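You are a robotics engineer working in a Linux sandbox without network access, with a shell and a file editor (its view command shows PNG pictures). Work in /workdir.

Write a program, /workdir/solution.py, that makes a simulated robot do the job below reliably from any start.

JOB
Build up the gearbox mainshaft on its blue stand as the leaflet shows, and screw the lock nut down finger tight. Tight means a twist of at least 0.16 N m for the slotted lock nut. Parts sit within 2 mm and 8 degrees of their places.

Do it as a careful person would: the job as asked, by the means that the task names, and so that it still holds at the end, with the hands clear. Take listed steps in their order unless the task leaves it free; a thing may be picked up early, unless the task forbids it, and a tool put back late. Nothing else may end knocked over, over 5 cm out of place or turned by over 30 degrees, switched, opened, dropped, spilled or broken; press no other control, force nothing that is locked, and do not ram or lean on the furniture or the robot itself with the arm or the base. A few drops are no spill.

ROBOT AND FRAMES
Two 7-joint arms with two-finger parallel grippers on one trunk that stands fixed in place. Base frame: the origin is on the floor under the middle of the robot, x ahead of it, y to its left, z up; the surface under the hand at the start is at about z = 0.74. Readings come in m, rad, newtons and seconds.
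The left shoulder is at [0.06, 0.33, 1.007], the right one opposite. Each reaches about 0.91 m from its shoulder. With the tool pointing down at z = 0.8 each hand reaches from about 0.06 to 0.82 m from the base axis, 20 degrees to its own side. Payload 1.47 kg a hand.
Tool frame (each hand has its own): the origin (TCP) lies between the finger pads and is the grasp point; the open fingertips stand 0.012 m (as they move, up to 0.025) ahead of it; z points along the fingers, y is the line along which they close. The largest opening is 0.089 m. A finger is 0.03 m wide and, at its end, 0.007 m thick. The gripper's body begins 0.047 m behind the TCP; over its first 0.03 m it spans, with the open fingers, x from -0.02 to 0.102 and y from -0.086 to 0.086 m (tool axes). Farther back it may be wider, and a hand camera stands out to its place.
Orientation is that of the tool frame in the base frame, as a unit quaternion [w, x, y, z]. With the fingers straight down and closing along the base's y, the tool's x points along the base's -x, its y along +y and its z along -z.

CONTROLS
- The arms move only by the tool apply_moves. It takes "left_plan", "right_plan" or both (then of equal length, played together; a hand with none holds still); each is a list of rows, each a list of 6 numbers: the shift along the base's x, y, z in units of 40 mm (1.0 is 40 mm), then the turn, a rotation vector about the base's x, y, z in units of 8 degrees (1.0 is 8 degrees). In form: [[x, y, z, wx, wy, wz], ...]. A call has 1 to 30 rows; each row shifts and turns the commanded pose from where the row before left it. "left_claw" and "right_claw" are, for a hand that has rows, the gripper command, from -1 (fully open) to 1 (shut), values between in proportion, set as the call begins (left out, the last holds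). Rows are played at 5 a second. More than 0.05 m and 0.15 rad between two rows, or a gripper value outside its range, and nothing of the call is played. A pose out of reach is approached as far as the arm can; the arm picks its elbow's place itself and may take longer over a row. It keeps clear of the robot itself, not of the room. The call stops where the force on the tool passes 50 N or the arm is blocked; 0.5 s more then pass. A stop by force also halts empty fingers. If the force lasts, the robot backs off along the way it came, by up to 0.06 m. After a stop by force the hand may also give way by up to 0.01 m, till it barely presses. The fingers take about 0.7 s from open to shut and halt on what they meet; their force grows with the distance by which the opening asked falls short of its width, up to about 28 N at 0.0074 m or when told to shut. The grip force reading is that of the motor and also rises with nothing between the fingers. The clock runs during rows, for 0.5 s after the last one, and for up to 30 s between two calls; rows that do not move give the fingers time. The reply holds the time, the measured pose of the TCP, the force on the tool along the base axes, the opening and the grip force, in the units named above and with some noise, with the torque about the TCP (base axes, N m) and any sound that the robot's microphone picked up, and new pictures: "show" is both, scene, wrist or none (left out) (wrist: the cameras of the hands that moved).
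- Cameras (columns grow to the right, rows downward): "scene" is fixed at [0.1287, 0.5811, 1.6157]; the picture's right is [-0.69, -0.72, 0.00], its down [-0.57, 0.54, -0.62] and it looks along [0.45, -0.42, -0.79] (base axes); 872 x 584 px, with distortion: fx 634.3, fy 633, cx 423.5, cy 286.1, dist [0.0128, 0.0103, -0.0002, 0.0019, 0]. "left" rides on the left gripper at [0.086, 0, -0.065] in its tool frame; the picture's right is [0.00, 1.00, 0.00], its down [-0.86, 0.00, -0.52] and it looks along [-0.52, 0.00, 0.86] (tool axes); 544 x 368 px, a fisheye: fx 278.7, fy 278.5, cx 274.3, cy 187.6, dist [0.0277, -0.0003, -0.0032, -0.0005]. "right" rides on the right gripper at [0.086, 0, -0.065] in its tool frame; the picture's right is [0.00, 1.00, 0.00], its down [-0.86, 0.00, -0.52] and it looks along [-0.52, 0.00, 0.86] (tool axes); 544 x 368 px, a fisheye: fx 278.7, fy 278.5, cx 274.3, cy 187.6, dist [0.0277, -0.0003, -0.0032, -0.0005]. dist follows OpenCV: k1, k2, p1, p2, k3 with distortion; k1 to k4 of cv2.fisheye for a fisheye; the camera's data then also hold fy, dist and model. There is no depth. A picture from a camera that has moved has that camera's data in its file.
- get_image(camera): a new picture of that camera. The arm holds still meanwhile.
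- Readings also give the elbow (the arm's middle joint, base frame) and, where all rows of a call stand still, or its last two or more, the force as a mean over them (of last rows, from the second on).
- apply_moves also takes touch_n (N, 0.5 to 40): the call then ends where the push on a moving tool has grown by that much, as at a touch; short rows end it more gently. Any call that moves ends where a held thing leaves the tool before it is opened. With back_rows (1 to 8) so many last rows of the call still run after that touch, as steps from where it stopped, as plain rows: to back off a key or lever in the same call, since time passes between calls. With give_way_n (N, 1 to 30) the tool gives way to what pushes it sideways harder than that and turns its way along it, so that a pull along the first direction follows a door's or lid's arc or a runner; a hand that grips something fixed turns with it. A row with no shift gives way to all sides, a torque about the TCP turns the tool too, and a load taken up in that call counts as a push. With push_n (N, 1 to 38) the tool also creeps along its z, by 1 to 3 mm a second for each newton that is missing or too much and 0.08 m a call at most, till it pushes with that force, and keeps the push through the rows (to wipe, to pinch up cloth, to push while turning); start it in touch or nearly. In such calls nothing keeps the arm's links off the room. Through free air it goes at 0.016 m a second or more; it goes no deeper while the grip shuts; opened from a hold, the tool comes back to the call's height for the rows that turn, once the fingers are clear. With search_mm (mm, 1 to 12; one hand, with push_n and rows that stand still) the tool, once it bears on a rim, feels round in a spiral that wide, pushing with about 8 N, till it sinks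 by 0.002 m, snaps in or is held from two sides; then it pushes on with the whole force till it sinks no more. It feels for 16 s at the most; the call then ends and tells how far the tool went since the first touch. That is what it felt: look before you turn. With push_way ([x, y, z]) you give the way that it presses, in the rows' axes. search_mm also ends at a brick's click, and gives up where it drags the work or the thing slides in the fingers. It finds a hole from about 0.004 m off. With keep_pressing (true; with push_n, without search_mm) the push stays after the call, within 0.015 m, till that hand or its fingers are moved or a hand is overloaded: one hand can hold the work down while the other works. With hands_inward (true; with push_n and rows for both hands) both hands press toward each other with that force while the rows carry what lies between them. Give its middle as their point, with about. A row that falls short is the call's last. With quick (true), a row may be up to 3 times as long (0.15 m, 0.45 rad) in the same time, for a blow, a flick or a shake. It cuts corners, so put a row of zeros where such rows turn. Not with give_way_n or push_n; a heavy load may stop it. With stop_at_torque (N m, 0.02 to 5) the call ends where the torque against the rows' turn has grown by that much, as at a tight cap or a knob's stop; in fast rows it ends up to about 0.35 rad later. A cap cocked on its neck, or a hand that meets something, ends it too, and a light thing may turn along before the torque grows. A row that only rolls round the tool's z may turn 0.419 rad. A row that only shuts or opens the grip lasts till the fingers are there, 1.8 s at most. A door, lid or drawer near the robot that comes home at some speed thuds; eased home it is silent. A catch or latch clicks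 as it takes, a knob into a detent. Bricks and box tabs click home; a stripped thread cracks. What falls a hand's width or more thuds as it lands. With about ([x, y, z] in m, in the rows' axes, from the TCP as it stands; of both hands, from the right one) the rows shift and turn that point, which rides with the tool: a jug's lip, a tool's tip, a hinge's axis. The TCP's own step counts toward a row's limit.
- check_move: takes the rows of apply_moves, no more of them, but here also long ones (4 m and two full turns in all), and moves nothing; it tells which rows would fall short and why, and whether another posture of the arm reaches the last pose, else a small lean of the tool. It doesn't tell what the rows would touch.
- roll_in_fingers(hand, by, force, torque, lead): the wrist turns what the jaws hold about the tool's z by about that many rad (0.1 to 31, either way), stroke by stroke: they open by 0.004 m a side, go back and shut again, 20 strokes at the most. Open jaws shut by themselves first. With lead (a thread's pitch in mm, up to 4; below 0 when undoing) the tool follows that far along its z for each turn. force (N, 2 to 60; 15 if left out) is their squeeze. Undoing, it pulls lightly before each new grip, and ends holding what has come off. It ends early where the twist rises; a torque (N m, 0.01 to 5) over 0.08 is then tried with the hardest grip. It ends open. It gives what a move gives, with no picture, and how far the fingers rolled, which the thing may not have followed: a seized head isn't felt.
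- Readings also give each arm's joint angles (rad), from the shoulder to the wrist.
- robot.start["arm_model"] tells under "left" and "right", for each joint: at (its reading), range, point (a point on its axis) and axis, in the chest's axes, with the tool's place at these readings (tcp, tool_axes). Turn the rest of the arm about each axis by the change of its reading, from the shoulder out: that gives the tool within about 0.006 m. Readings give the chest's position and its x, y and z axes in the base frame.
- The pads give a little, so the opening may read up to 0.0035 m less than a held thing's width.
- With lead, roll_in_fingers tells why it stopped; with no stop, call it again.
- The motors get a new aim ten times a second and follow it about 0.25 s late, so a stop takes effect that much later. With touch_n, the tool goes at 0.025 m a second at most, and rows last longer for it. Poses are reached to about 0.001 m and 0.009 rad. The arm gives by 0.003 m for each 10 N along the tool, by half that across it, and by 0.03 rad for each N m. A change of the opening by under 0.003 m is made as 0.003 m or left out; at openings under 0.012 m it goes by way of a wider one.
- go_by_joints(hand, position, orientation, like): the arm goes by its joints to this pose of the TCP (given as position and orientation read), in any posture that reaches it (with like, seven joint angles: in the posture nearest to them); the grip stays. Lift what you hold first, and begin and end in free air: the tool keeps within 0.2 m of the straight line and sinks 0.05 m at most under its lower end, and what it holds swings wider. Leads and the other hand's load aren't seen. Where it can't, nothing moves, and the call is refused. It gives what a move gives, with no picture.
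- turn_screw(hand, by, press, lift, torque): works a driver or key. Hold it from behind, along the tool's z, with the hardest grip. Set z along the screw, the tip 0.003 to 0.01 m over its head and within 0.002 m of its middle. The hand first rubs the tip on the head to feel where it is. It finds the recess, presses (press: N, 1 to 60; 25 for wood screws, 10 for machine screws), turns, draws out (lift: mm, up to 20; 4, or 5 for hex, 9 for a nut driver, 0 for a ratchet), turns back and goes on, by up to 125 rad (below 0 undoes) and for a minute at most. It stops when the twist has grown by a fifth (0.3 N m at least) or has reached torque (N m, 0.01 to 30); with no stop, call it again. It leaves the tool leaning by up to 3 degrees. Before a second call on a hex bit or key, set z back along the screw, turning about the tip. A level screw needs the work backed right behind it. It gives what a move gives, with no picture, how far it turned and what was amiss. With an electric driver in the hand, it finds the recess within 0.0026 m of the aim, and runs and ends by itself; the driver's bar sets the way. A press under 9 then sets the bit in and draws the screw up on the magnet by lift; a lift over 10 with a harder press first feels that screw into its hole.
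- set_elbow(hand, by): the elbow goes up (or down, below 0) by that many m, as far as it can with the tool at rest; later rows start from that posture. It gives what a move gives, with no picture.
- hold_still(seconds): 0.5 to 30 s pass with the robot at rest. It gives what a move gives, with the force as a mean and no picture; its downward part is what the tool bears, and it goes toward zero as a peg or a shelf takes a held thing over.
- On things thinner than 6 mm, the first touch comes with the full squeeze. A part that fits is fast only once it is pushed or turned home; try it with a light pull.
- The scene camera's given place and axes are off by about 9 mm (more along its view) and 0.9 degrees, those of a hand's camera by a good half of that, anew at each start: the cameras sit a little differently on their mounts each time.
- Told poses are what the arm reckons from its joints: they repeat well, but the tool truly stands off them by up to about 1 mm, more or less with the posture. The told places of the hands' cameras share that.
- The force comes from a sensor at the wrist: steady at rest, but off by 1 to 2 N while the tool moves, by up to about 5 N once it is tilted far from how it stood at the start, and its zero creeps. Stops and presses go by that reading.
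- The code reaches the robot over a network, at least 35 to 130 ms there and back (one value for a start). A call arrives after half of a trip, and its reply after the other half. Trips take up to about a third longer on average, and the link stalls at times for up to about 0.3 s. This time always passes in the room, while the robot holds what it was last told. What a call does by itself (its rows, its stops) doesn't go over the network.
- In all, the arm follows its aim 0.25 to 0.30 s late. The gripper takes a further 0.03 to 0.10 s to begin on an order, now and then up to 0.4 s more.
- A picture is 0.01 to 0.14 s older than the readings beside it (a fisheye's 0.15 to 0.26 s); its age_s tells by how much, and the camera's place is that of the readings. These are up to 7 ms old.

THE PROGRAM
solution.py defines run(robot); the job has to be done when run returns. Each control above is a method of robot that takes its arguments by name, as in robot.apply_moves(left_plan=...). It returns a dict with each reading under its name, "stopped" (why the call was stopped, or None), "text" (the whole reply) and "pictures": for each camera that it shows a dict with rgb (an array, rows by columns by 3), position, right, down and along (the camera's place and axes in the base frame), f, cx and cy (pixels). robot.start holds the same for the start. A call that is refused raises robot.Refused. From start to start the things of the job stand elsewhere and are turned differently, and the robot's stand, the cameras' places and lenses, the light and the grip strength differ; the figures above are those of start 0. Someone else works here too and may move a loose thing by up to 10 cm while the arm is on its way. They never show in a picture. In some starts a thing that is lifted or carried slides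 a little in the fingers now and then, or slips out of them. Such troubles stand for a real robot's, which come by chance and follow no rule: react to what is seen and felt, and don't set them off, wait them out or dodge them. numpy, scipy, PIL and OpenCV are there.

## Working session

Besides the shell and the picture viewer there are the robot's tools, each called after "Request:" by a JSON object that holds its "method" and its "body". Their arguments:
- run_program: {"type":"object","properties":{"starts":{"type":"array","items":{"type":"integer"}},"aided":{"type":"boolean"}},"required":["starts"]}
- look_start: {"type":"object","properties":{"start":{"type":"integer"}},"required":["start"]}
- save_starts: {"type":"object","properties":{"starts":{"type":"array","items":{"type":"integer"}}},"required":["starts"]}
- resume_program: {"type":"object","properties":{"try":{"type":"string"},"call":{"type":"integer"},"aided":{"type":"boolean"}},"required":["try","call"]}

Start 0 reads:
t: 0.0
left_position: [0.3679, 0.1338, 1.1811]
left_orientation: [0.0, -0.001, 1.0, 0.0]
left_contact_force: [0.0, 0.0, 0.0]
left_torque: [0.0, 0.0, 0.0]
left_width: 0.0888
left_grip_force: 0.1
left_joint angles: [1.007, -0.332, -0.33, 1.733, -0.106, 1.721, -2.464]
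left_elbow: [0.0479, 0.3801, 1.3]
right_position: [0.3574, -0.1601, 1.1359]
right_orientation: [0.0, -0.001, 1.0, 0.0]
right_contact_force: [0.0, 0.0, 0.0]
right_torque: [0.0, 0.0, 0.0]
right_width: 0.0888
right_grip_force: 0.1
right_joint angles: [1.077, -0.478, -0.396, 1.965, -0.18, 1.62, -2.431]
right_elbow: [0.035, -0.4201, 1.2891]
chest position: [-0.0001, 0.0001, 1.007]
chest axes: [[1.0, 0.0004, 0.0], [-0.0004, 1.0, 0.0], [0.0, 0.0, 1.0]]
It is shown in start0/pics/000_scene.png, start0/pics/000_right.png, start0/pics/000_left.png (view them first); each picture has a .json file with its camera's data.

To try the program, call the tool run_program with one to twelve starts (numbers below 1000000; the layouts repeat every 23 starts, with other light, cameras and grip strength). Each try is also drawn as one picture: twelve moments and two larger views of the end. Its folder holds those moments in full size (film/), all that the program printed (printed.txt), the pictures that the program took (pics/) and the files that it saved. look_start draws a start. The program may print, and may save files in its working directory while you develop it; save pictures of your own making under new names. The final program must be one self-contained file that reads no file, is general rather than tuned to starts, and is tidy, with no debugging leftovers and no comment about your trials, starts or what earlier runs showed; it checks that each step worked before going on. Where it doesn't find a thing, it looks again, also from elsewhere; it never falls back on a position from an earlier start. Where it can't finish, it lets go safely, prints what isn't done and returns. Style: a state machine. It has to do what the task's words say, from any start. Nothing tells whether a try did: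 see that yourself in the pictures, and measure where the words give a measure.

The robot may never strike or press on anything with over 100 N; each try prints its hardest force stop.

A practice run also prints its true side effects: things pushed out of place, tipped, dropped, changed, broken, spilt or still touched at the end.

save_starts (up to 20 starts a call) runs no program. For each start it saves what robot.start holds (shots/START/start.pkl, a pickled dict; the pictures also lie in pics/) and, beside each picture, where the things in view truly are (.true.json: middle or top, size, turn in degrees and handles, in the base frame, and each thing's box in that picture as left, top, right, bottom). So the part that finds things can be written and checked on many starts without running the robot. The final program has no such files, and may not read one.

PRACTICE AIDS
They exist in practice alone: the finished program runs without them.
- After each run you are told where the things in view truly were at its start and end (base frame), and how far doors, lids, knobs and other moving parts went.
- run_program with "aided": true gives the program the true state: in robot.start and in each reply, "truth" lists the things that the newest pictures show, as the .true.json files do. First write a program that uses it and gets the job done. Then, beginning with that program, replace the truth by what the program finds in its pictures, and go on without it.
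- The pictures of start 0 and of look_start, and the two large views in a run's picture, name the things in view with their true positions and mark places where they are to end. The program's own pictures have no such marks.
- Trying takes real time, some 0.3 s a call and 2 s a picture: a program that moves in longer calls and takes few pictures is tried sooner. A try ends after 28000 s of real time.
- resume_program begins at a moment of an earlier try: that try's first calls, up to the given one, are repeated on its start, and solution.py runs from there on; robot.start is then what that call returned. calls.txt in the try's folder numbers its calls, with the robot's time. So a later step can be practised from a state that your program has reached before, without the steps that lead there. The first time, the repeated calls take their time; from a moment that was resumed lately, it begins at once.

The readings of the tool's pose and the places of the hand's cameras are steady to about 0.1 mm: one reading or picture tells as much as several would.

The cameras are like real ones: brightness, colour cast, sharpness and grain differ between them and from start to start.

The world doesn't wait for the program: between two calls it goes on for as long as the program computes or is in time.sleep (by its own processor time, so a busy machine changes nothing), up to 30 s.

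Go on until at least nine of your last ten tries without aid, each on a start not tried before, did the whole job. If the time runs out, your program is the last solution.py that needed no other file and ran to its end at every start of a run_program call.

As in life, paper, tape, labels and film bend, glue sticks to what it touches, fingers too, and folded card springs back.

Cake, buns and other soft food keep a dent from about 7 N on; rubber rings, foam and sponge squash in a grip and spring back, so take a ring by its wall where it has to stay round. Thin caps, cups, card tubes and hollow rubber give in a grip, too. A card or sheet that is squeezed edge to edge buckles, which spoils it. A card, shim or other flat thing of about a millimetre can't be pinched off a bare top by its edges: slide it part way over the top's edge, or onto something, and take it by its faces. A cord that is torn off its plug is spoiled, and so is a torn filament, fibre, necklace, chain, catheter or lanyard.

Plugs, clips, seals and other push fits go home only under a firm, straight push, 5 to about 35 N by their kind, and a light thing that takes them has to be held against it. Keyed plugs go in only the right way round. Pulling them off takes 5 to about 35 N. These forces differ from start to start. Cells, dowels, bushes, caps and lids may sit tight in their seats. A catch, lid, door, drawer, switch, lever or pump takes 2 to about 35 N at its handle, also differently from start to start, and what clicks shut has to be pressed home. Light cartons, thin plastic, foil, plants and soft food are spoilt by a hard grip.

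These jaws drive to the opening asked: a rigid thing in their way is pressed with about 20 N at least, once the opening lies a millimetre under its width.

```bash
cd /workdir; ls -laR . | head -50; for f in start0/pics/*.json; do echo $f; cat $f; echo; done; nproc; free -g; python3 -V; pip list 2>/dev/null
```

```text
.:
total 16
drwxr-xr-x  4 agent agent 4096 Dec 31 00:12 .
drwxr-xr-x 22 root  root  4096 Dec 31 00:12 ..
drwxr-xr-x  2 agent agent 4096 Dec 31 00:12 pics
drwxr-xr-x  3 agent agent 4096 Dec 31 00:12 start0

./pics:
total 8
drwxr-xr-x 2 agent agent 4096 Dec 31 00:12 .
drwxr-xr-x 4 agent agent 4096 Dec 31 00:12 ..

./start0:
total 12
drwxr-xr-x 3 agent agent 4096 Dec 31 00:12 .
drwxr-xr-x 4 agent agent 4096 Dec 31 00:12 ..
drwxr-xr-x 2 agent agent 4096 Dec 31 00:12 pics

./start0/pics:
total 1308
drwxr-xr-x 2 agent agent   4096 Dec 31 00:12 .
drwxr-xr-x 3 agent agent   4096 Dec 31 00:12 ..
-rw-r--r-- 1 agent agent    274 Jan  1  1970 000_left.json
-rw-r--r-- 1 agent agent 309633 Jan  1  1970 000_left.png
-rw-r--r-- 1 agent agent    273 Jan  1  1970 000_right.json
-rw-r--r-- 1 agent agent 330730 Jan  1  1970 000_right.png
-rw-r--r-- 1 agent agent    277 Jan  1  1970 000_scene.json
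-rw-r--r-- 1 agent agent 674166 Jan  1  1970 000_scene.png
start0/pics/000_left.json
{"position": [0.2813, 0.1339, 1.2454], "right": [-0.0013, 1.0, -0.0003], "down": [0.8563, 0.0013, 0.5166], "along": [0.5166, 0.0004, -0.8563], "f": 278.7, "cx": 274.3, "cy": 187.6, "fy": 278.5, "dist": [0.0277, -0.0003, -0.0032, -0.0005], "model": "fisheye", "age_s": 0.227}
start0/pics/000_right.json
{"position": [0.2712, -0.1607, 1.2002], "right": [-0.002, 1.0, 0.0009], "down": [0.8558, 0.0013, 0.5174], "along": [0.5174, 0.0017, -0.8558], "f": 278.7, "cx": 274.3, "cy": 187.6, "fy": 278.5, "dist": [0.0277, -0.0003, -0.0032, -0.0005], "model": "fisheye", "age_s": 0.202}
start0/pics/000_scene.json
{"position": [0.1287, 0.5811, 1.6157], "right": [-0.6904, -0.7234, 0.0], "down": [-0.5702, 0.5443, -0.6153], "along": [0.4451, -0.4248, -0.7883], "f": 634.3, "cx": 423.5, "cy": 286.1, "fy": 633.0, "dist": [0.0128, 0.0103, -0.0002, 0.0019, 0], "model": "radial", "age_s": 0.102}
2
               total        used        free      shared  buff/cache   available
Mem:               3           0           3           0           0           3
Swap:              0           0           0
Python 3.13.15
```

View /workdir/start0/pics/000_scene.png

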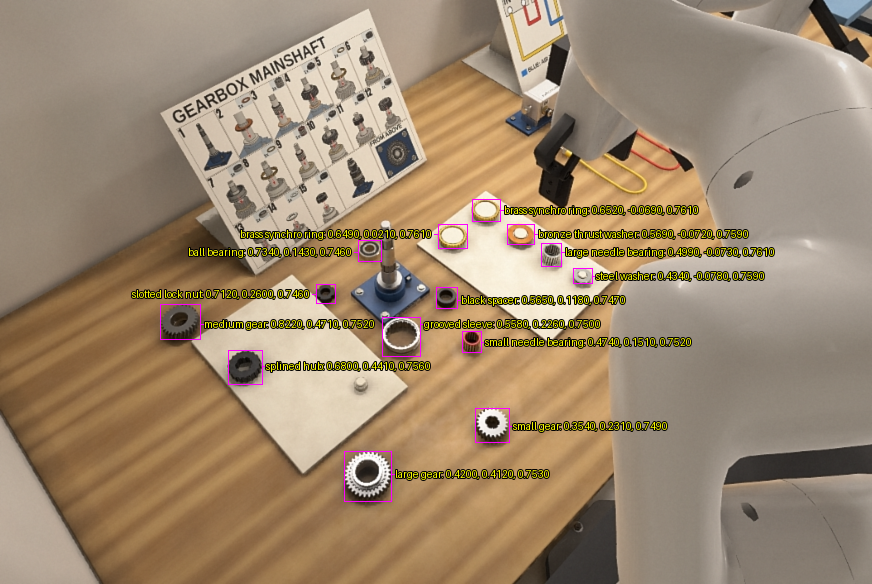

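View /workdir/start0/pics/000_right.png

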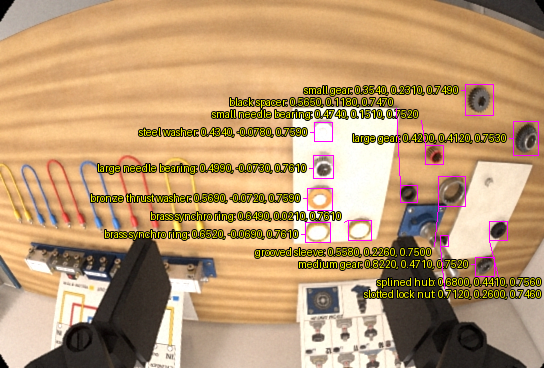

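View /workdir/start0/pics/000_left.png

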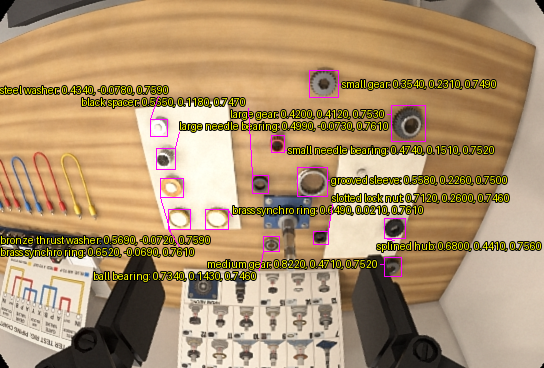

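Request:
{"method": "save_starts", "body": {"starts": [0,1,2,3,4,5,6,7,8,9,10,11]}}

```text
shots/0: start.pkl, pics/000_scene.true.json, pics/000_right.true.json, pics/000_left.true.json
shots/1: start.pkl, pics/000_scene.true.json, pics/000_right.true.json, pics/000_left.true.json
shots/2: start.pkl, pics/000_scene.true.json, pics/000_right.true.json, pics/000_left.true.json
shots/3: start.pkl, pics/000_scene.true.json, pics/000_right.true.json, pics/000_left.true.json
shots/4: start.pkl, pics/000_scene.true.json, pics/000_right.true.json, pics/000_left.true.json
shots/5: start.pkl, pics/000_scene.true.json, pics/000_right.true.json, pics/000_left.true.json
shots/6: start.pkl, pics/000_scene.true.json, pics/000_right.true.json, pics/000_left.true.json
shots/7: start.pkl, pics/000_scene.true.json, pics/000_right.true.json, pics/000_left.true.json
shots/8: start.pkl, pics/000_scene.true.json, pics/000_right.true.json, pics/000_left.true.json
shots/9: start.pkl, pics/000_scene.true.json, pics/000_right.true.json, pics/000_left.true.json
shots/10: start.pkl, pics/000_scene.true.json, pics/000_right.true.json, pics/000_left.true.json
shots/11: start.pkl, pics/000_scene.true.json, pics/000_right.true.json, pics/000_left.true.json
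```

```bash
cd /workdir; ls -R shots/0; cat shots/0/pics/000_scene.true.json; python3 -c "
import pickle
s=pickle.load(open('shots/0/start.pkl','rb'))
for k,v in s.items():
    if k=='pictures':
        for c,p in v.items(): print(c,{kk:(vv.shape if kk=='rgb' else vv) for kk,vv in p.items()})
    else: print(k,v)
"; python3 -c "
import numpy, scipy, cv2, PIL; print(numpy.__version__, scipy.__version__, cv2.__version__, PIL.__version__)"; python3 -c "import matplotlib"; python3 -c "import torch"; python3 -c "import sklearn"; which gcc g++ cc clang
```

```text
shots/0:
pics
start.pkl

shots/0/pics:
000_left.json
000_left.png
000_left.true.json
000_right.json
000_right.png
000_right.true.json
000_scene.json
000_scene.png
000_scene.true.json
{"time_s": 0.0, "things": [{"name": "bronze thrust washer", "centre": [0.569, -0.072, 0.759], "size": [0.048, 0.048, 0.003], "yaw": -88.0, "tilt": 0, "foot_top_z": [0.758, 0.761], "box": [507, 224, 534, 244]}, {"name": "large needle bearing", "centre": [0.499, -0.073, 0.761], "size": [0.032, 0.032, 0.026], "yaw": 48.0, "tilt": 0, "foot_top_z": [0.748, 0.774], "box": [541, 243, 561, 266]}, {"name": "large gear", "centre": [0.42, 0.412, 0.753], "size": [0.065, 0.065, 0.026], "yaw": 16.0, "tilt": 0, "foot_top_z": [0.74, 0.766], "box": [344, 451, 391, 501]}, {"name": "brass synchro ring", "centre": [0.649, 0.021, 0.761], "size": [0.052, 0.052, 0.006], "yaw": -88.0, "tilt": 0, "foot_top_z": [0.758, 0.764], "box": [438, 224, 467, 248]}, {"name": "splined hub", "centre": [0.68, 0.441, 0.756], "size": [0.05, 0.05, 0.016], "yaw": 151.0, "tilt": 0, "foot_top_z": [0.748, 0.764], "box": [228, 350, 262, 384]}, {"name": "grooved sleeve", "centre": [0.558, 0.226, 0.75], "size": [0.06, 0.059, 0.021], "yaw": 153.0, "tilt": 0, "foot_top_z": [0.74, 0.761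], "box": [382, 317, 420, 356]}, {"name": "brass synchro ring", "centre": [0.652, -0.069, 0.761], "size": [0.052, 0.052, 0.006], "yaw": -88.0, "tilt": 0, "foot_top_z": [0.758, 0.764], "box": [472, 199, 500, 221]}, {"name": "small needle bearing", "centre": [0.474, 0.151, 0.752], "size": [0.028, 0.028, 0.024], "yaw": 167.0, "tilt": 0, "foot_top_z": [0.74, 0.764], "box": [462, 331, 481, 352]}, {"name": "medium gear", "centre": [0.822, 0.471, 0.752], "size": [0.059, 0.059, 0.024], "yaw": 168.0, "tilt": 0, "foot_top_z": [0.74, 0.764], "box": [160, 304, 200, 339]}, {"name": "black spacer", "centre": [0.565, 0.118, 0.747], "size": [0.034, 0.034, 0.015], "yaw": 68.0, "tilt": 0, "foot_top_z": [0.74, 0.755], "box": [436, 287, 457, 308]}, {"name": "small gear", "centre": [0.354, 0.231, 0.749], "size": [0.047, 0.047, 0.018], "yaw": 14.0, "tilt": 0, "foot_top_z": [0.74, 0.758], "box": [475, 408, 509, 442]}, {"name": "ball bearing", "centre": [0.734, 0.143, 0.746], "size": [0.04, 0.04, 0.012], "yaw": -108.0, "tilt": 0, "foot_top_z": [0.74, 0.752], "box": [358, 240, 381, 261]}, {"name": "steel washer", "centre": [0.434, -0.078, 0.759], "size": [0.032, 0.032, 0.002], "yaw": -88.0, "tilt": 0, "foot_top_z": [0.758, 0.76], "box": [573, 268, 592, 283]}, {"name": "slotted lock nut", "centre": [0.712, 0.26, 0.746], "size": [0.032, 0.032, 0.012], "yaw": 101.0, "tilt": 0, "foot_top_z": [0.74, 0.752], "box": [316, 284, 335, 303]}]}stopped None
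text t: 0.0
left_position: [0.3679, 0.1338, 1.1811]
left_orientation: [0.0, -0.001, 1.0, 0.0]
left_contact_force: [0.0, 0.0, 0.0]
left_torque: [0.0, 0.0, 0.0]
left_width: 0.0888
left_grip_force: 0.1
left_joint angles: [1.007, -0.332, -0.33, 1.733, -0.106, 1.721, -2.464]
left_elbow: [0.0479, 0.3801, 1.3]
right_position: [0.3574, -0.1601, 1.1359]
right_orientation: [0.0, -0.001, 1.0, 0.0]
right_contact_force: [0.0, 0.0, 0.0]
right_torque: [0.0, 0.0, 0.0]
right_width: 0.0888
right_grip_force: 0.1
right_joint angles: [1.077, -0.478, -0.396, 1.965, -0.18, 1.62, -2.431]
right_elbow: [0.035, -0.4201, 1.2891]
chest position: [-0.0001, 0.0001, 1.007]
chest axes: [[1.0, 0.0004, 0.0], [-0.0004, 1.0, 0.0], [0.0, 0.0, 1.0]]
t 0.0
left_position [0.3679, 0.1338, 1.1811]
left_orientation [0.0, -0.001, 1.0, 0.0]
left_contact_force [0.0, 0.0, 0.0]
left_torque [0.0, 0.0, 0.0]
left_width 0.0888
left_grip_force 0.1
left_joint angles [1.007, -0.332, -0.33, 1.733, -0.106, 1.721, -2.464]
left_elbow [0.0479, 0.3801, 1.3]
right_position [0.3574, -0.1601, 1.1359]
right_orientation [0.0, -0.001, 1.0, 0.0]
right_contact_force [0.0, 0.0, 0.0]
right_torque [0.0, 0.0, 0.0]
right_width 0.0888
right_grip_force 0.1
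right_joint angles [1.077, -0.478, -0.396, 1.965, -0.18, 1.62, -2.431]
right_elbow [0.035, -0.4201, 1.2891]
chest position [-0.0001, 0.0001, 1.007]
chest axes [[1.0, 0.0004, 0.0], [-0.0004, 1.0, 0.0], [0.0, 0.0, 1.0]]
scene {'position': array([0.1287, 0.5811, 1.6157]), 'right': array([-0.6904, -0.7234,  0.    ]), 'down': array([-0.5702,  0.5443, -0.6153]), 'along': array([ 0.4451, -0.4248, -0.7883]), 'f': 634.3, 'cx': 423.5, 'cy': 286.1, 'fy': 633.0, 'dist': array([ 0.0128,  0.0103, -0.0002,  0.0019,  0.    ]), 'model': 'radial', 'age_s': 0.102, 'rgb': (584, 872, 3)}
right {'position': array([ 0.2712, -0.1607,  1.2002]), 'right': array([-2.e-03,  1.e+00,  9.e-04]), 'down': array([0.8558, 0.0013, 0.5174]), 'along': array([ 0.5174,  0.0017, -0.8558]), 'f': 278.7, 'cx': 274.3, 'cy': 187.6, 'fy': 278.5, 'dist': array([ 0.0277, -0.0003, -0.0032, -0.0005]), 'model': 'fisheye', 'age_s': 0.202, 'rgb': (368, 544, 3)}
left {'position': array([0.2813, 0.1339, 1.2454]), 'right': array([-1.3e-03,  1.0e+00, -3.0e-04]), 'down': array([0.8563, 0.0013, 0.5166]), 'along': array([ 5.166e-01,  4.000e-04, -8.563e-01]), 'f': 278.7, 'cx': 274.3, 'cy': 187.6, 'fy': 278.5, 'dist': array([ 0.0277, -0.0003, -0.0032, -0.0005]), 'model': 'fisheye', 'age_s': 0.227, 'rgb': (368, 544, 3)}
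arm_model {'left': {'at': [1.00636, -0.33091, -0.33039, 1.73294, -0.10629, 1.72124, -2.46406], 'range': [[-3.05433, 3.05433], [-2.02458, 2.05949], [-3.05433, 3.05433], [-0.05236, 3.15905], [-3.05433, 3.05433], [-1.65806, 3.10669], [-3.05433, 3.05433]], 'point': [[0.06, 0.33, 0.0], [0.06, 0.33, 0.0], [0.0091, 0.4104, 0.2771], [0.0486, 0.3799, 0.2932], [0.3087, 0.1816, 0.421], [0.3087, 0.1816, 0.421], [0.368, 0.1339, 0.324]], 'axis': [[0.0, 0.0, -1.0], [0.8449, 0.5349, 0.0], [0.1738, -0.2745, -0.9458], [0.635, 0.7652, -0.1054], [-0.7709, 0.619, -0.1506], [0.6262, 0.7797, -0.0006], [-0.0001, 0.0009, 1.0]], 'slides': [False, False, False, False, False, False, False], 'tcp': [0.368, 0.1338, 0.1742], 'tool_axes': [[-1.0, -0.0009, -0.0001], [-0.0009, 1.0, -0.0009], [0.0001, -0.0009, -1.0]]}, 'right': {'at': [1.07722, -0.47787, -0.39706, 1.96594, -0.17907, 1.61949, -2.43107], 'range': [[-3.05433, 3.05433], [-2.02458, 2.05949], [-3.05433, 3.05433], [-0.05236, 3.15905], [-3.05433, 3.05433], [-1.65806, 3.10669], [-3.05433, 3.05433]], 'point': [[0.06, -0.33, 0.0], [0.06, -0.33, 0.0], [-0.0038, -0.4487, 0.2602], [0.0344, -0.4204, 0.2824], [0.2996, -0.2099, 0.3756], [0.2996, -0.2099, 0.3756], [0.3572, -0.1602, 0.2786]], 'axis': [[0.0, 0.0, 1.0], [-0.8806, 0.4738, 0.0], [-0.2179, -0.405, 0.888], [-0.6495, 0.7393, 0.1778], [0.7562, 0.6524, 0.0495], [-0.6532, 0.7572, -0.0001], [0.0007, 0.0005, -1.0]], 'slides': [False, False, False, False, False, False, False], 'tcp': [0.3573, -0.1601, 0.1288], 'tool_axes': [[-1.0, -0.0012, -0.0007], [-0.0012, 1.0, 0.0005], [0.0007, 0.0005, -1.0]]}}
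2.3.5 1.16.1 4.12.0 12.3.0Traceback (most recent call last):
  File "<string>", line 1, in <module>
    import matplotlib
ModuleNotFoundError: No module named 'matplotlib'
Traceback (most recent call last):
  File "<string>", line 1, in <module>
    import torch
ModuleNotFoundError: No module named 'torch'
Traceback (most recent call last):
  File "<string>", line 1, in <module>
    import sklearn
ModuleNotFoundError: No module named 'sklearn'
which: no gcc in (/usr/local/sbin:/usr/local/bin:/usr/sbin:/usr/bin:/sbin:/bin)
which: no g++ in (/usr/local/sbin:/usr/local/bin:/usr/sbin:/usr/bin:/sbin:/bin)
which: no cc in (/usr/local/sbin:/usr/local/bin:/usr/sbin:/usr/bin:/sbin:/bin)
which: no clang in (/usr/local/sbin:/usr/local/bin:/usr/sbin:/usr/bin:/sbin:/bin)
```

Request:
{"method": "save_starts", "body": {"starts": [12,13,14,15,16,17,18,19,20,21,22]}}

```text
shots/12: start.pkl, pics/000_scene.true.json, pics/000_right.true.json, pics/000_left.true.json
shots/13: start.pkl, pics/000_scene.true.json, pics/000_right.true.json, pics/000_left.true.json
shots/14: start.pkl, pics/000_scene.true.json, pics/000_right.true.json, pics/000_left.true.json
shots/15: start.pkl, pics/000_scene.true.json, pics/000_right.true.json, pics/000_left.true.json
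shots/16: start.pkl, pics/000_scene.true.json, pics/000_right.true.json, pics/000_left.true.json
shots/17: start.pkl, pics/000_scene.true.json, pics/000_right.true.json, pics/000_left.true.json
shots/18: start.pkl, pics/000_scene.true.json, pics/000_right.true.json, pics/000_left.true.json
shots/19: start.pkl, pics/000_scene.true.json, pics/000_right.true.json, pics/000_left.true.json
shots/20: start.pkl, pics/000_scene.true.json, pics/000_right.true.json, pics/000_left.true.json
shots/21: start.pkl, pics/000_scene.true.json, pics/000_right.true.json, pics/000_left.true.json
shots/22: start.pkl, pics/000_scene.true.json, pics/000_right.true.json, pics/000_left.true.json
```

```bash
cd /workdir; mkdir -p v; cat > lay.py <<'E'
import pickle, json, numpy as np, cv2
ims=[]
for s in range(23):
    st=pickle.load(open(f'shots/{s}/start.pkl','rb'))
    im=st['pictures']['scene']['rgb'] if 'pictures' in st else st['scene']['rgb']
    im=cv2.cvtColor(im,cv2.COLOR_RGB2BGR).copy()
    cv2.putText(im,str(s),(10,40),0,1.3,(0,0,255),3)
    ims.append(im)
    print(s,im.shape,st['left_position'],st['right_position'],st['chest position'],st['pictures']['scene']['position'])
for k in range(0,23,6):
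    b=ims[k:k+6]
    while len(b)<6: b.append(np.zeros_like(ims[0]))
    cv2.imwrite(f'v/lay{k//6}.jpg',np.vstack([np.hstack(b[i:i+2]) for i in (0,2,4)]),[1,92])
E
python3 lay.py
```

```text
0 (584, 872, 3) [0.3679, 0.1338, 1.1811] [0.3574, -0.1601, 1.1359] [-0.0001, 0.0001, 1.007] [0.1287 0.5811 1.6157]
1 (584, 872, 3) [0.3801, 0.0951, 1.137] [0.3423, -0.1905, 1.1538] [-0.0, 0.0001, 1.0069] [ 0.2857 -0.2997  1.6902]
2 (584, 872, 3) [0.3738, 0.1163, 1.1341] [0.3616, -0.151, 1.1945] [-0.0001, 0.0, 1.007] [0.2591 0.6097 1.6598]
3 (584, 872, 3) [0.3584, 0.1571, 1.1108] [0.3558, -0.1634, 1.1901] [-0.0, -0.0001, 1.0069] [ 0.3622 -0.6442  1.2327]
4 (584, 872, 3) [0.3824, 0.0862, 1.1395] [0.3522, -0.1715, 1.1573] [0.0001, -0.0002, 1.007] [ 0.1622 -0.7584  1.8665]
5 (584, 872, 3) [0.3723, 0.121, 1.1812] [0.3882, -0.2518, 1.1094] [-0.0, -0.0001, 1.007] [ 0.1783 -0.8769  1.6999]
6 (584, 872, 3) [0.3805, 0.0912, 1.1878] [0.3564, -0.1621, 1.2043] [-0.0002, -0.0002, 1.0071] [ 0.3731 -0.0668  1.8426]
7 (584, 872, 3) [0.3449, 0.1855, 1.1615] [0.3531, -0.1696, 1.1241] [0.0001, 0.0, 1.007] [ 0.1585 -0.5946  1.948 ]
8 (584, 872, 3) [0.3524, 0.1708, 1.1862] [0.3806, -0.0909, 1.1689] [0.0002, 0.0001, 1.0071] [0.184  0.6385 1.6777]
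9 (584, 872, 3) [0.3745, 0.1132, 1.1858] [0.3489, -0.1768, 1.1732] [-0.0, 0.0, 1.007] [ 0.3584 -0.3589  1.7259]
10 (584, 872, 3) [0.3734, 0.1188, 1.1128] [0.3438, -0.1869, 1.1873] [0.0002, 0.0, 1.0068] [ 0.3607 -0.3548  1.7027]
11 (584, 872, 3) [0.3745, 0.1144, 1.1609] [0.3553, -0.1639, 1.1001] [0.0, -0.0, 1.007] [ 0.0085 -0.8757  2.151 ]
12 (584, 872, 3) [0.3412, 0.1932, 1.1958] [0.3767, -0.1075, 1.1941] [-0.0, 0.0001, 1.0069] [ 0.3831 -0.4962  1.4329]
13 (584, 872, 3) [0.3638, 0.1445, 1.1635] [0.364, -0.1448, 1.2027] [0.0001, -0.0, 1.0072] [ 0.3196 -0.5126  1.4749]
14 (584, 872, 3) [0.3679, 0.1345, 1.1781] [0.345, -0.1867, 1.1394] [0.0001, 0.0, 1.0069] [ 0.2002 -0.5907  1.418 ]
15 (584, 872, 3) [0.3601, 0.1542, 1.1772] [0.3551, -0.1658, 1.1009] [0.0001, -0.0, 1.007] [-0.0045 -0.7643  2.2536]
16 (584, 872, 3) [0.3709, 0.1254, 1.1891] [0.3695, -0.1302, 1.147] [0.0001, -0.0001, 1.0072] [ 0.188  -0.5649  1.4279]
17 (584, 872, 3) [0.3693, 0.1301, 1.1359] [0.3633, -0.1441, 1.1623] [-0.0001, -0.0001, 1.007] [0.3739 0.5071 1.8152]
18 (584, 872, 3) [0.3526, 0.1708, 1.1161] [0.378, -0.1024, 1.1185] [0.0002, -0.0, 1.007] [ 0.1365 -0.8724  2.0645]
19 (584, 872, 3) [0.3464, 0.1824, 1.1738] [0.3582, -0.1571, 1.1276] [-0.0001, -0.0001, 1.007] [ 0.4    -0.4498  1.5473]
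20 (584, 872, 3) [0.3097, 0.6429, 1.1613] [0.3748, -0.1135, 1.1348] [-0.0, 0.0, 1.0069] [ 0.157  -0.9016  1.2945]
21 (584, 872, 3) [0.3865, 0.0615, 1.2036] [0.3297, -0.2106, 1.1761] [-0.0001, 0.0001, 1.0069] [0.397  0.2882 1.8149]
22 (584, 872, 3) [0.3718, 0.1227, 1.098] [0.3506, -0.1743, 1.1137] [-0.0001, 0.0001, 1.0071] [ 0.3198 -0.0887  1.8359]
```

View /workdir/v/lay0.jpg

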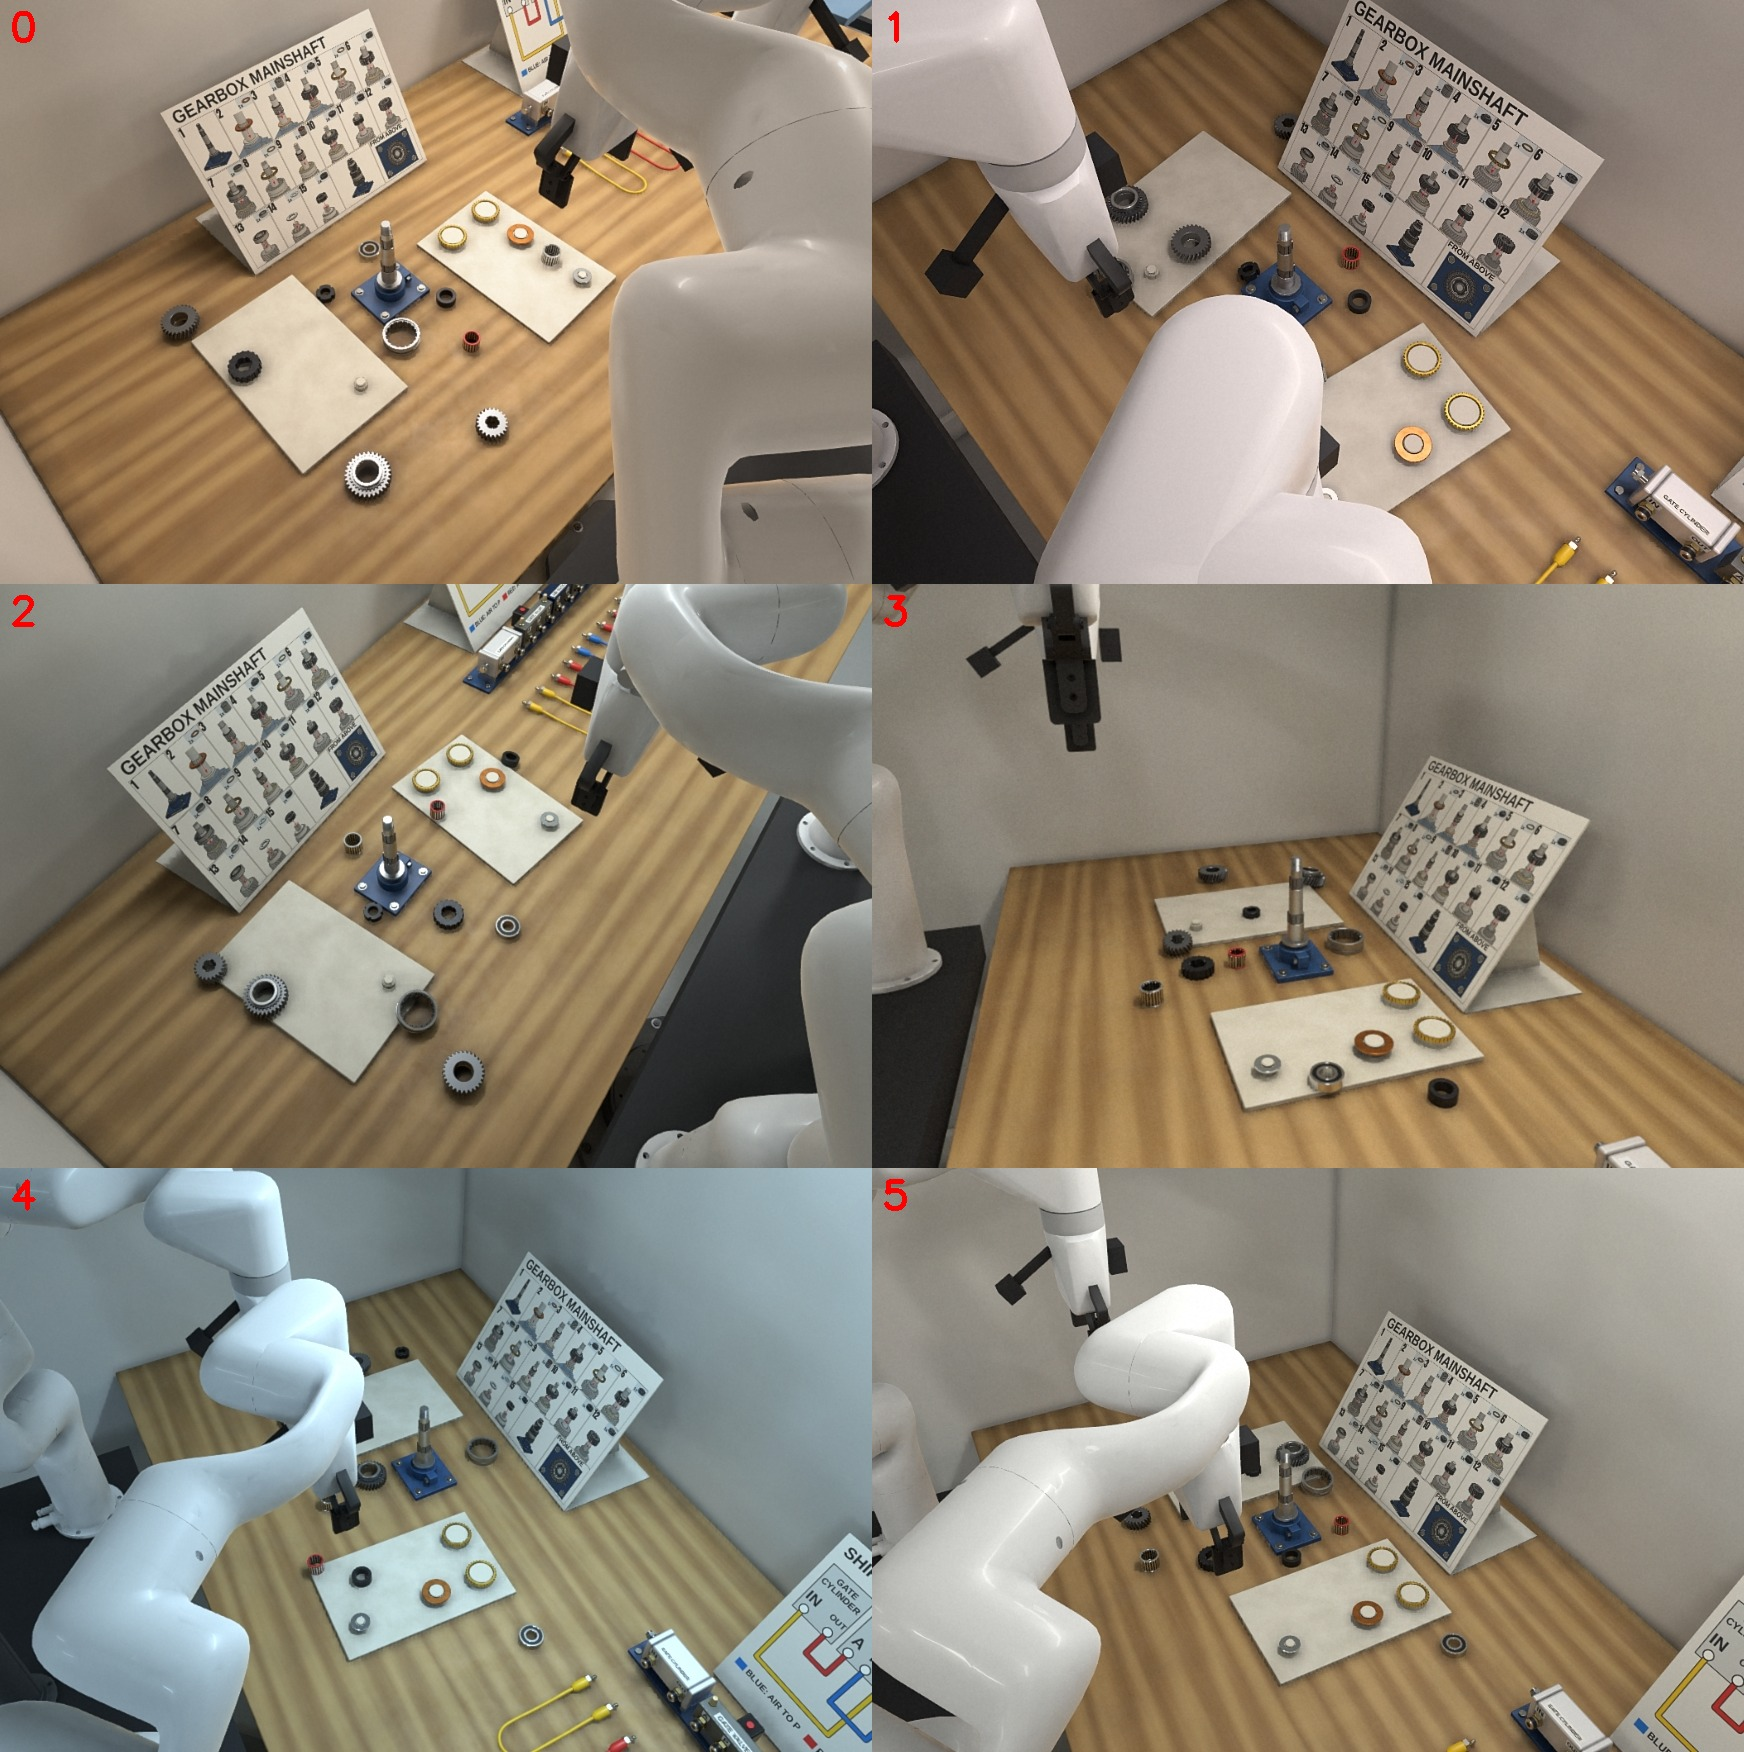

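View /workdir/v/lay3.jpg

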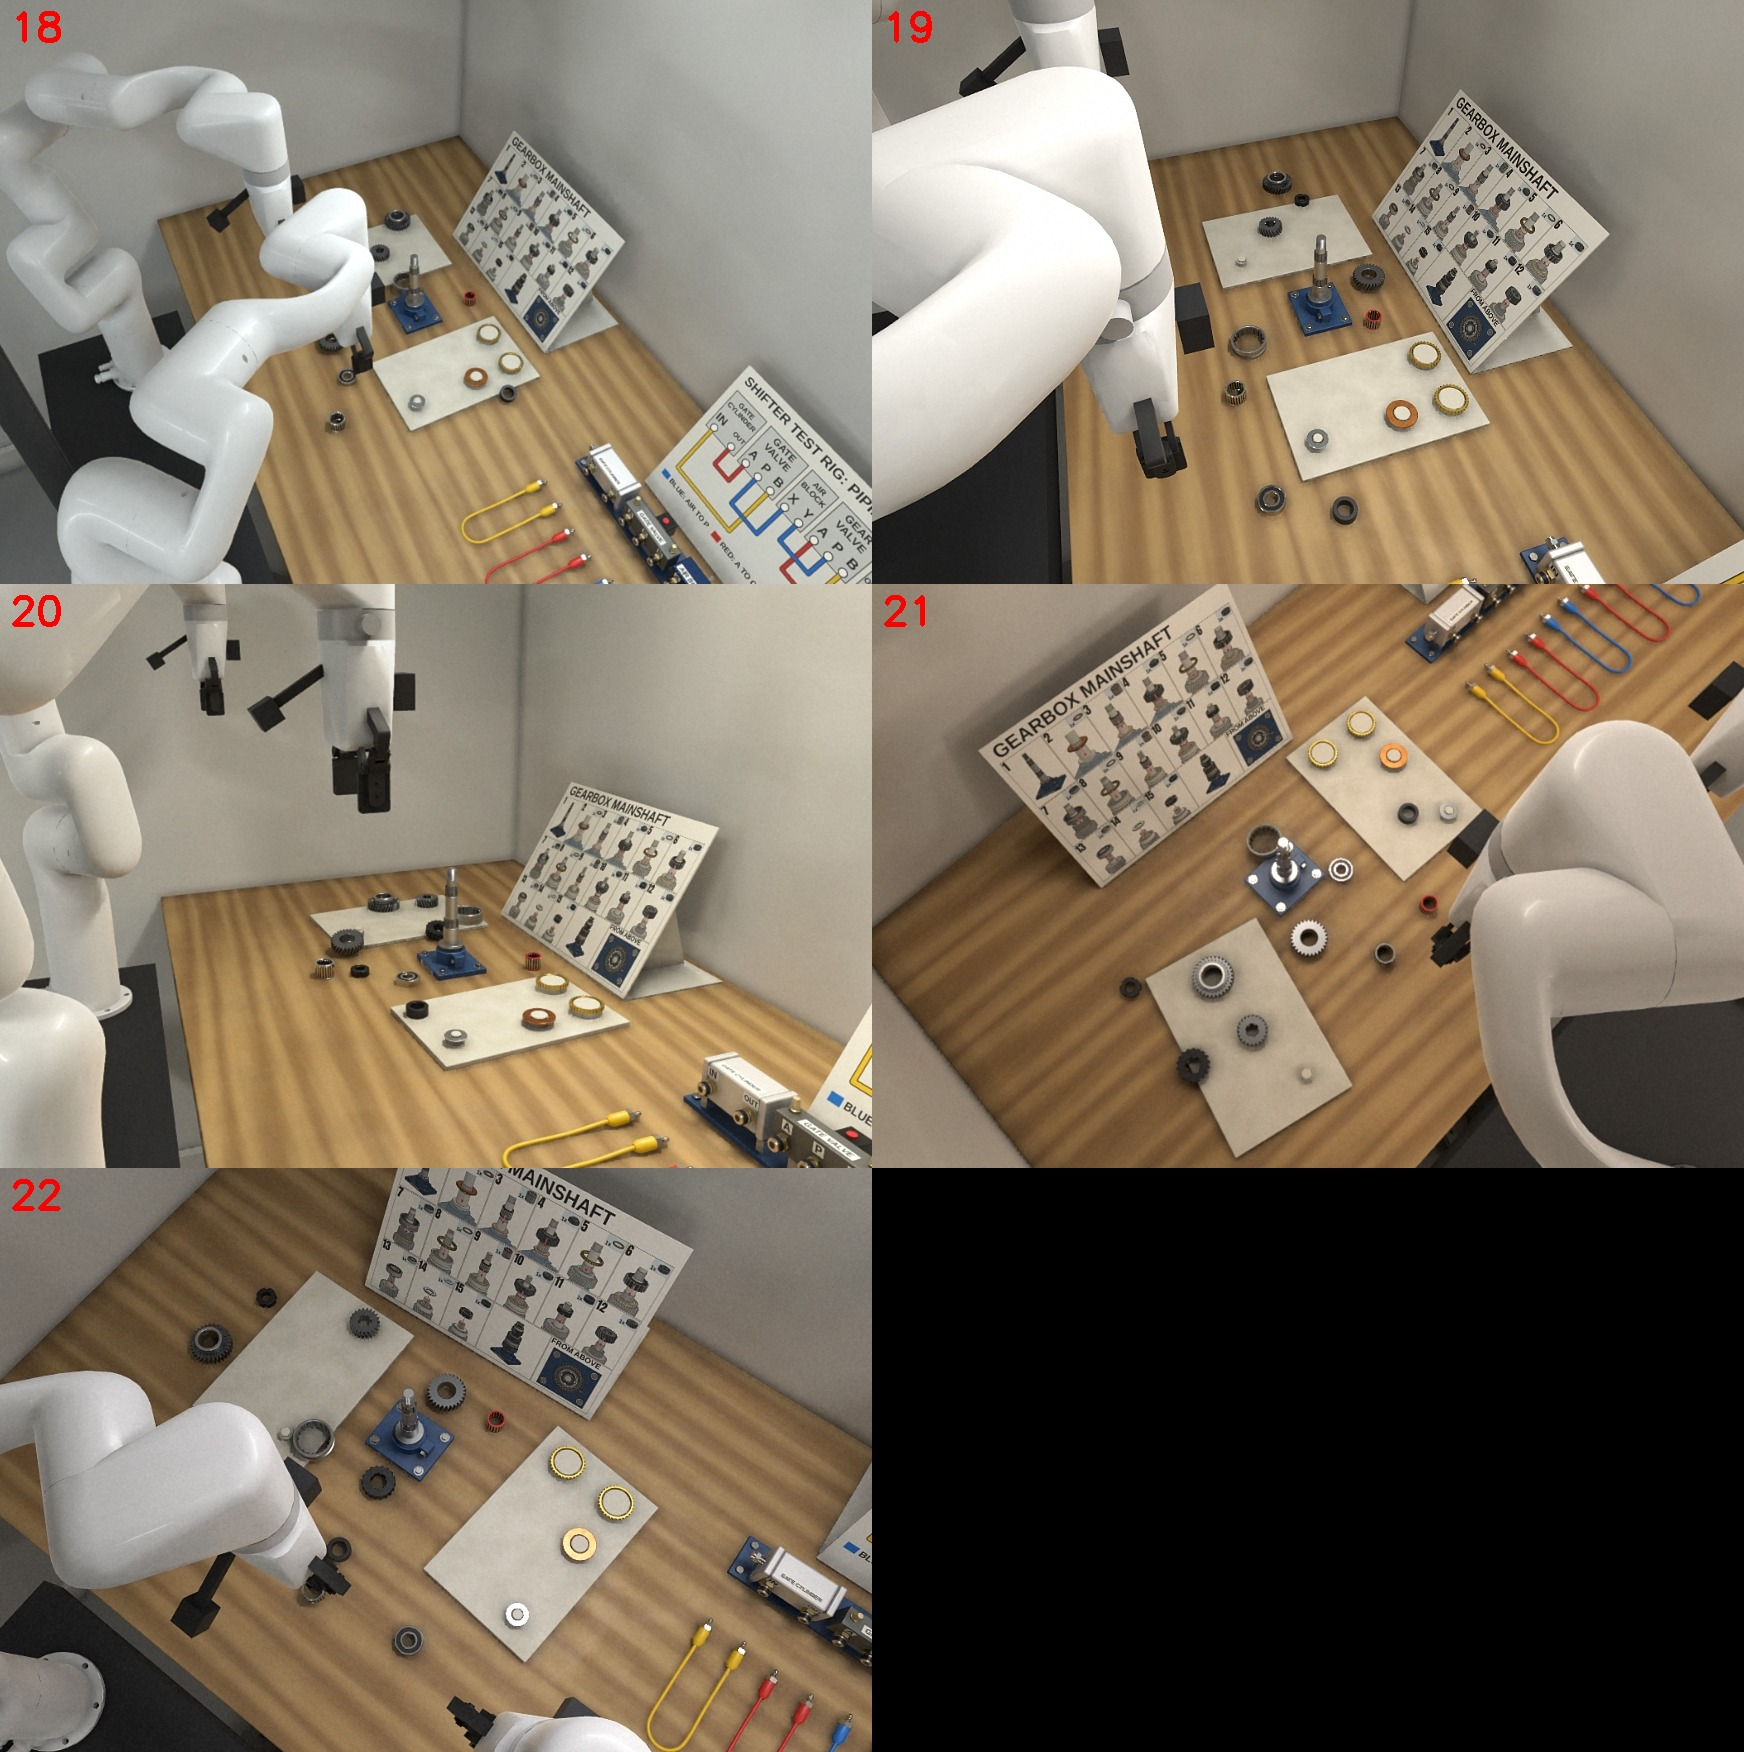

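```bash
cd /workdir; cat > tr.py <<'E'
import json,glob,numpy as np
def truth(s):
    out=[]
    for c in ('scene','left','right'):
        for t in json.load(open(f'shots/{s}/pics/000_{c}.true.json'))['things']:
            if not any(o['name']==t['name'] and np.allclose(o['centre'],t['centre'],atol=.003) for o in out): out.append(t)
    return out
if __name__=='__main__':
    by={}
    for s in range(23):
        T=truth(s)
        print(s,len(T),end='; ')
        for t in T: by.setdefault(t['name'],[]).append(t['centre']+t['size']+[t['yaw'],t['tilt']]+t['foot_top_z'])
    print()
    np.set_printoptions(precision=3,suppress=True,linewidth=200)
    for n,a in by.items():
        a=np.array(a); print(n,len(a)); print(' ',a.min(0)); print(' ',a.max(0))
    for s in range(23):
        T=truth(s); P=np.array([t['centre'][:2] for t in T]); R=np.array([t['size'][0]/2 for t in T])
        D=np.linalg.norm(P[:,None]-P[None],axis=2)-R[:,None]-R[None]+np.eye(len(T))
        print(s,round(D.min(),3),[ (t['centre'],t['yaw']) for t in T if 'bronze' in t['name']])
E
python3 tr.py
```

```text
0 14; 1 14; 2 14; 3 14; 4 15; 5 15; Traceback (most recent call last):
  File "/workdir/tr.py", line 13, in <module>
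    for t in T: by.setdefault(t['name'],[]).append(t['centre']+t['size']+[t['yaw'],t['tilt']]+t['foot_top_z'])
                                                               ~^^^^^^^^
KeyError: 'size'
```

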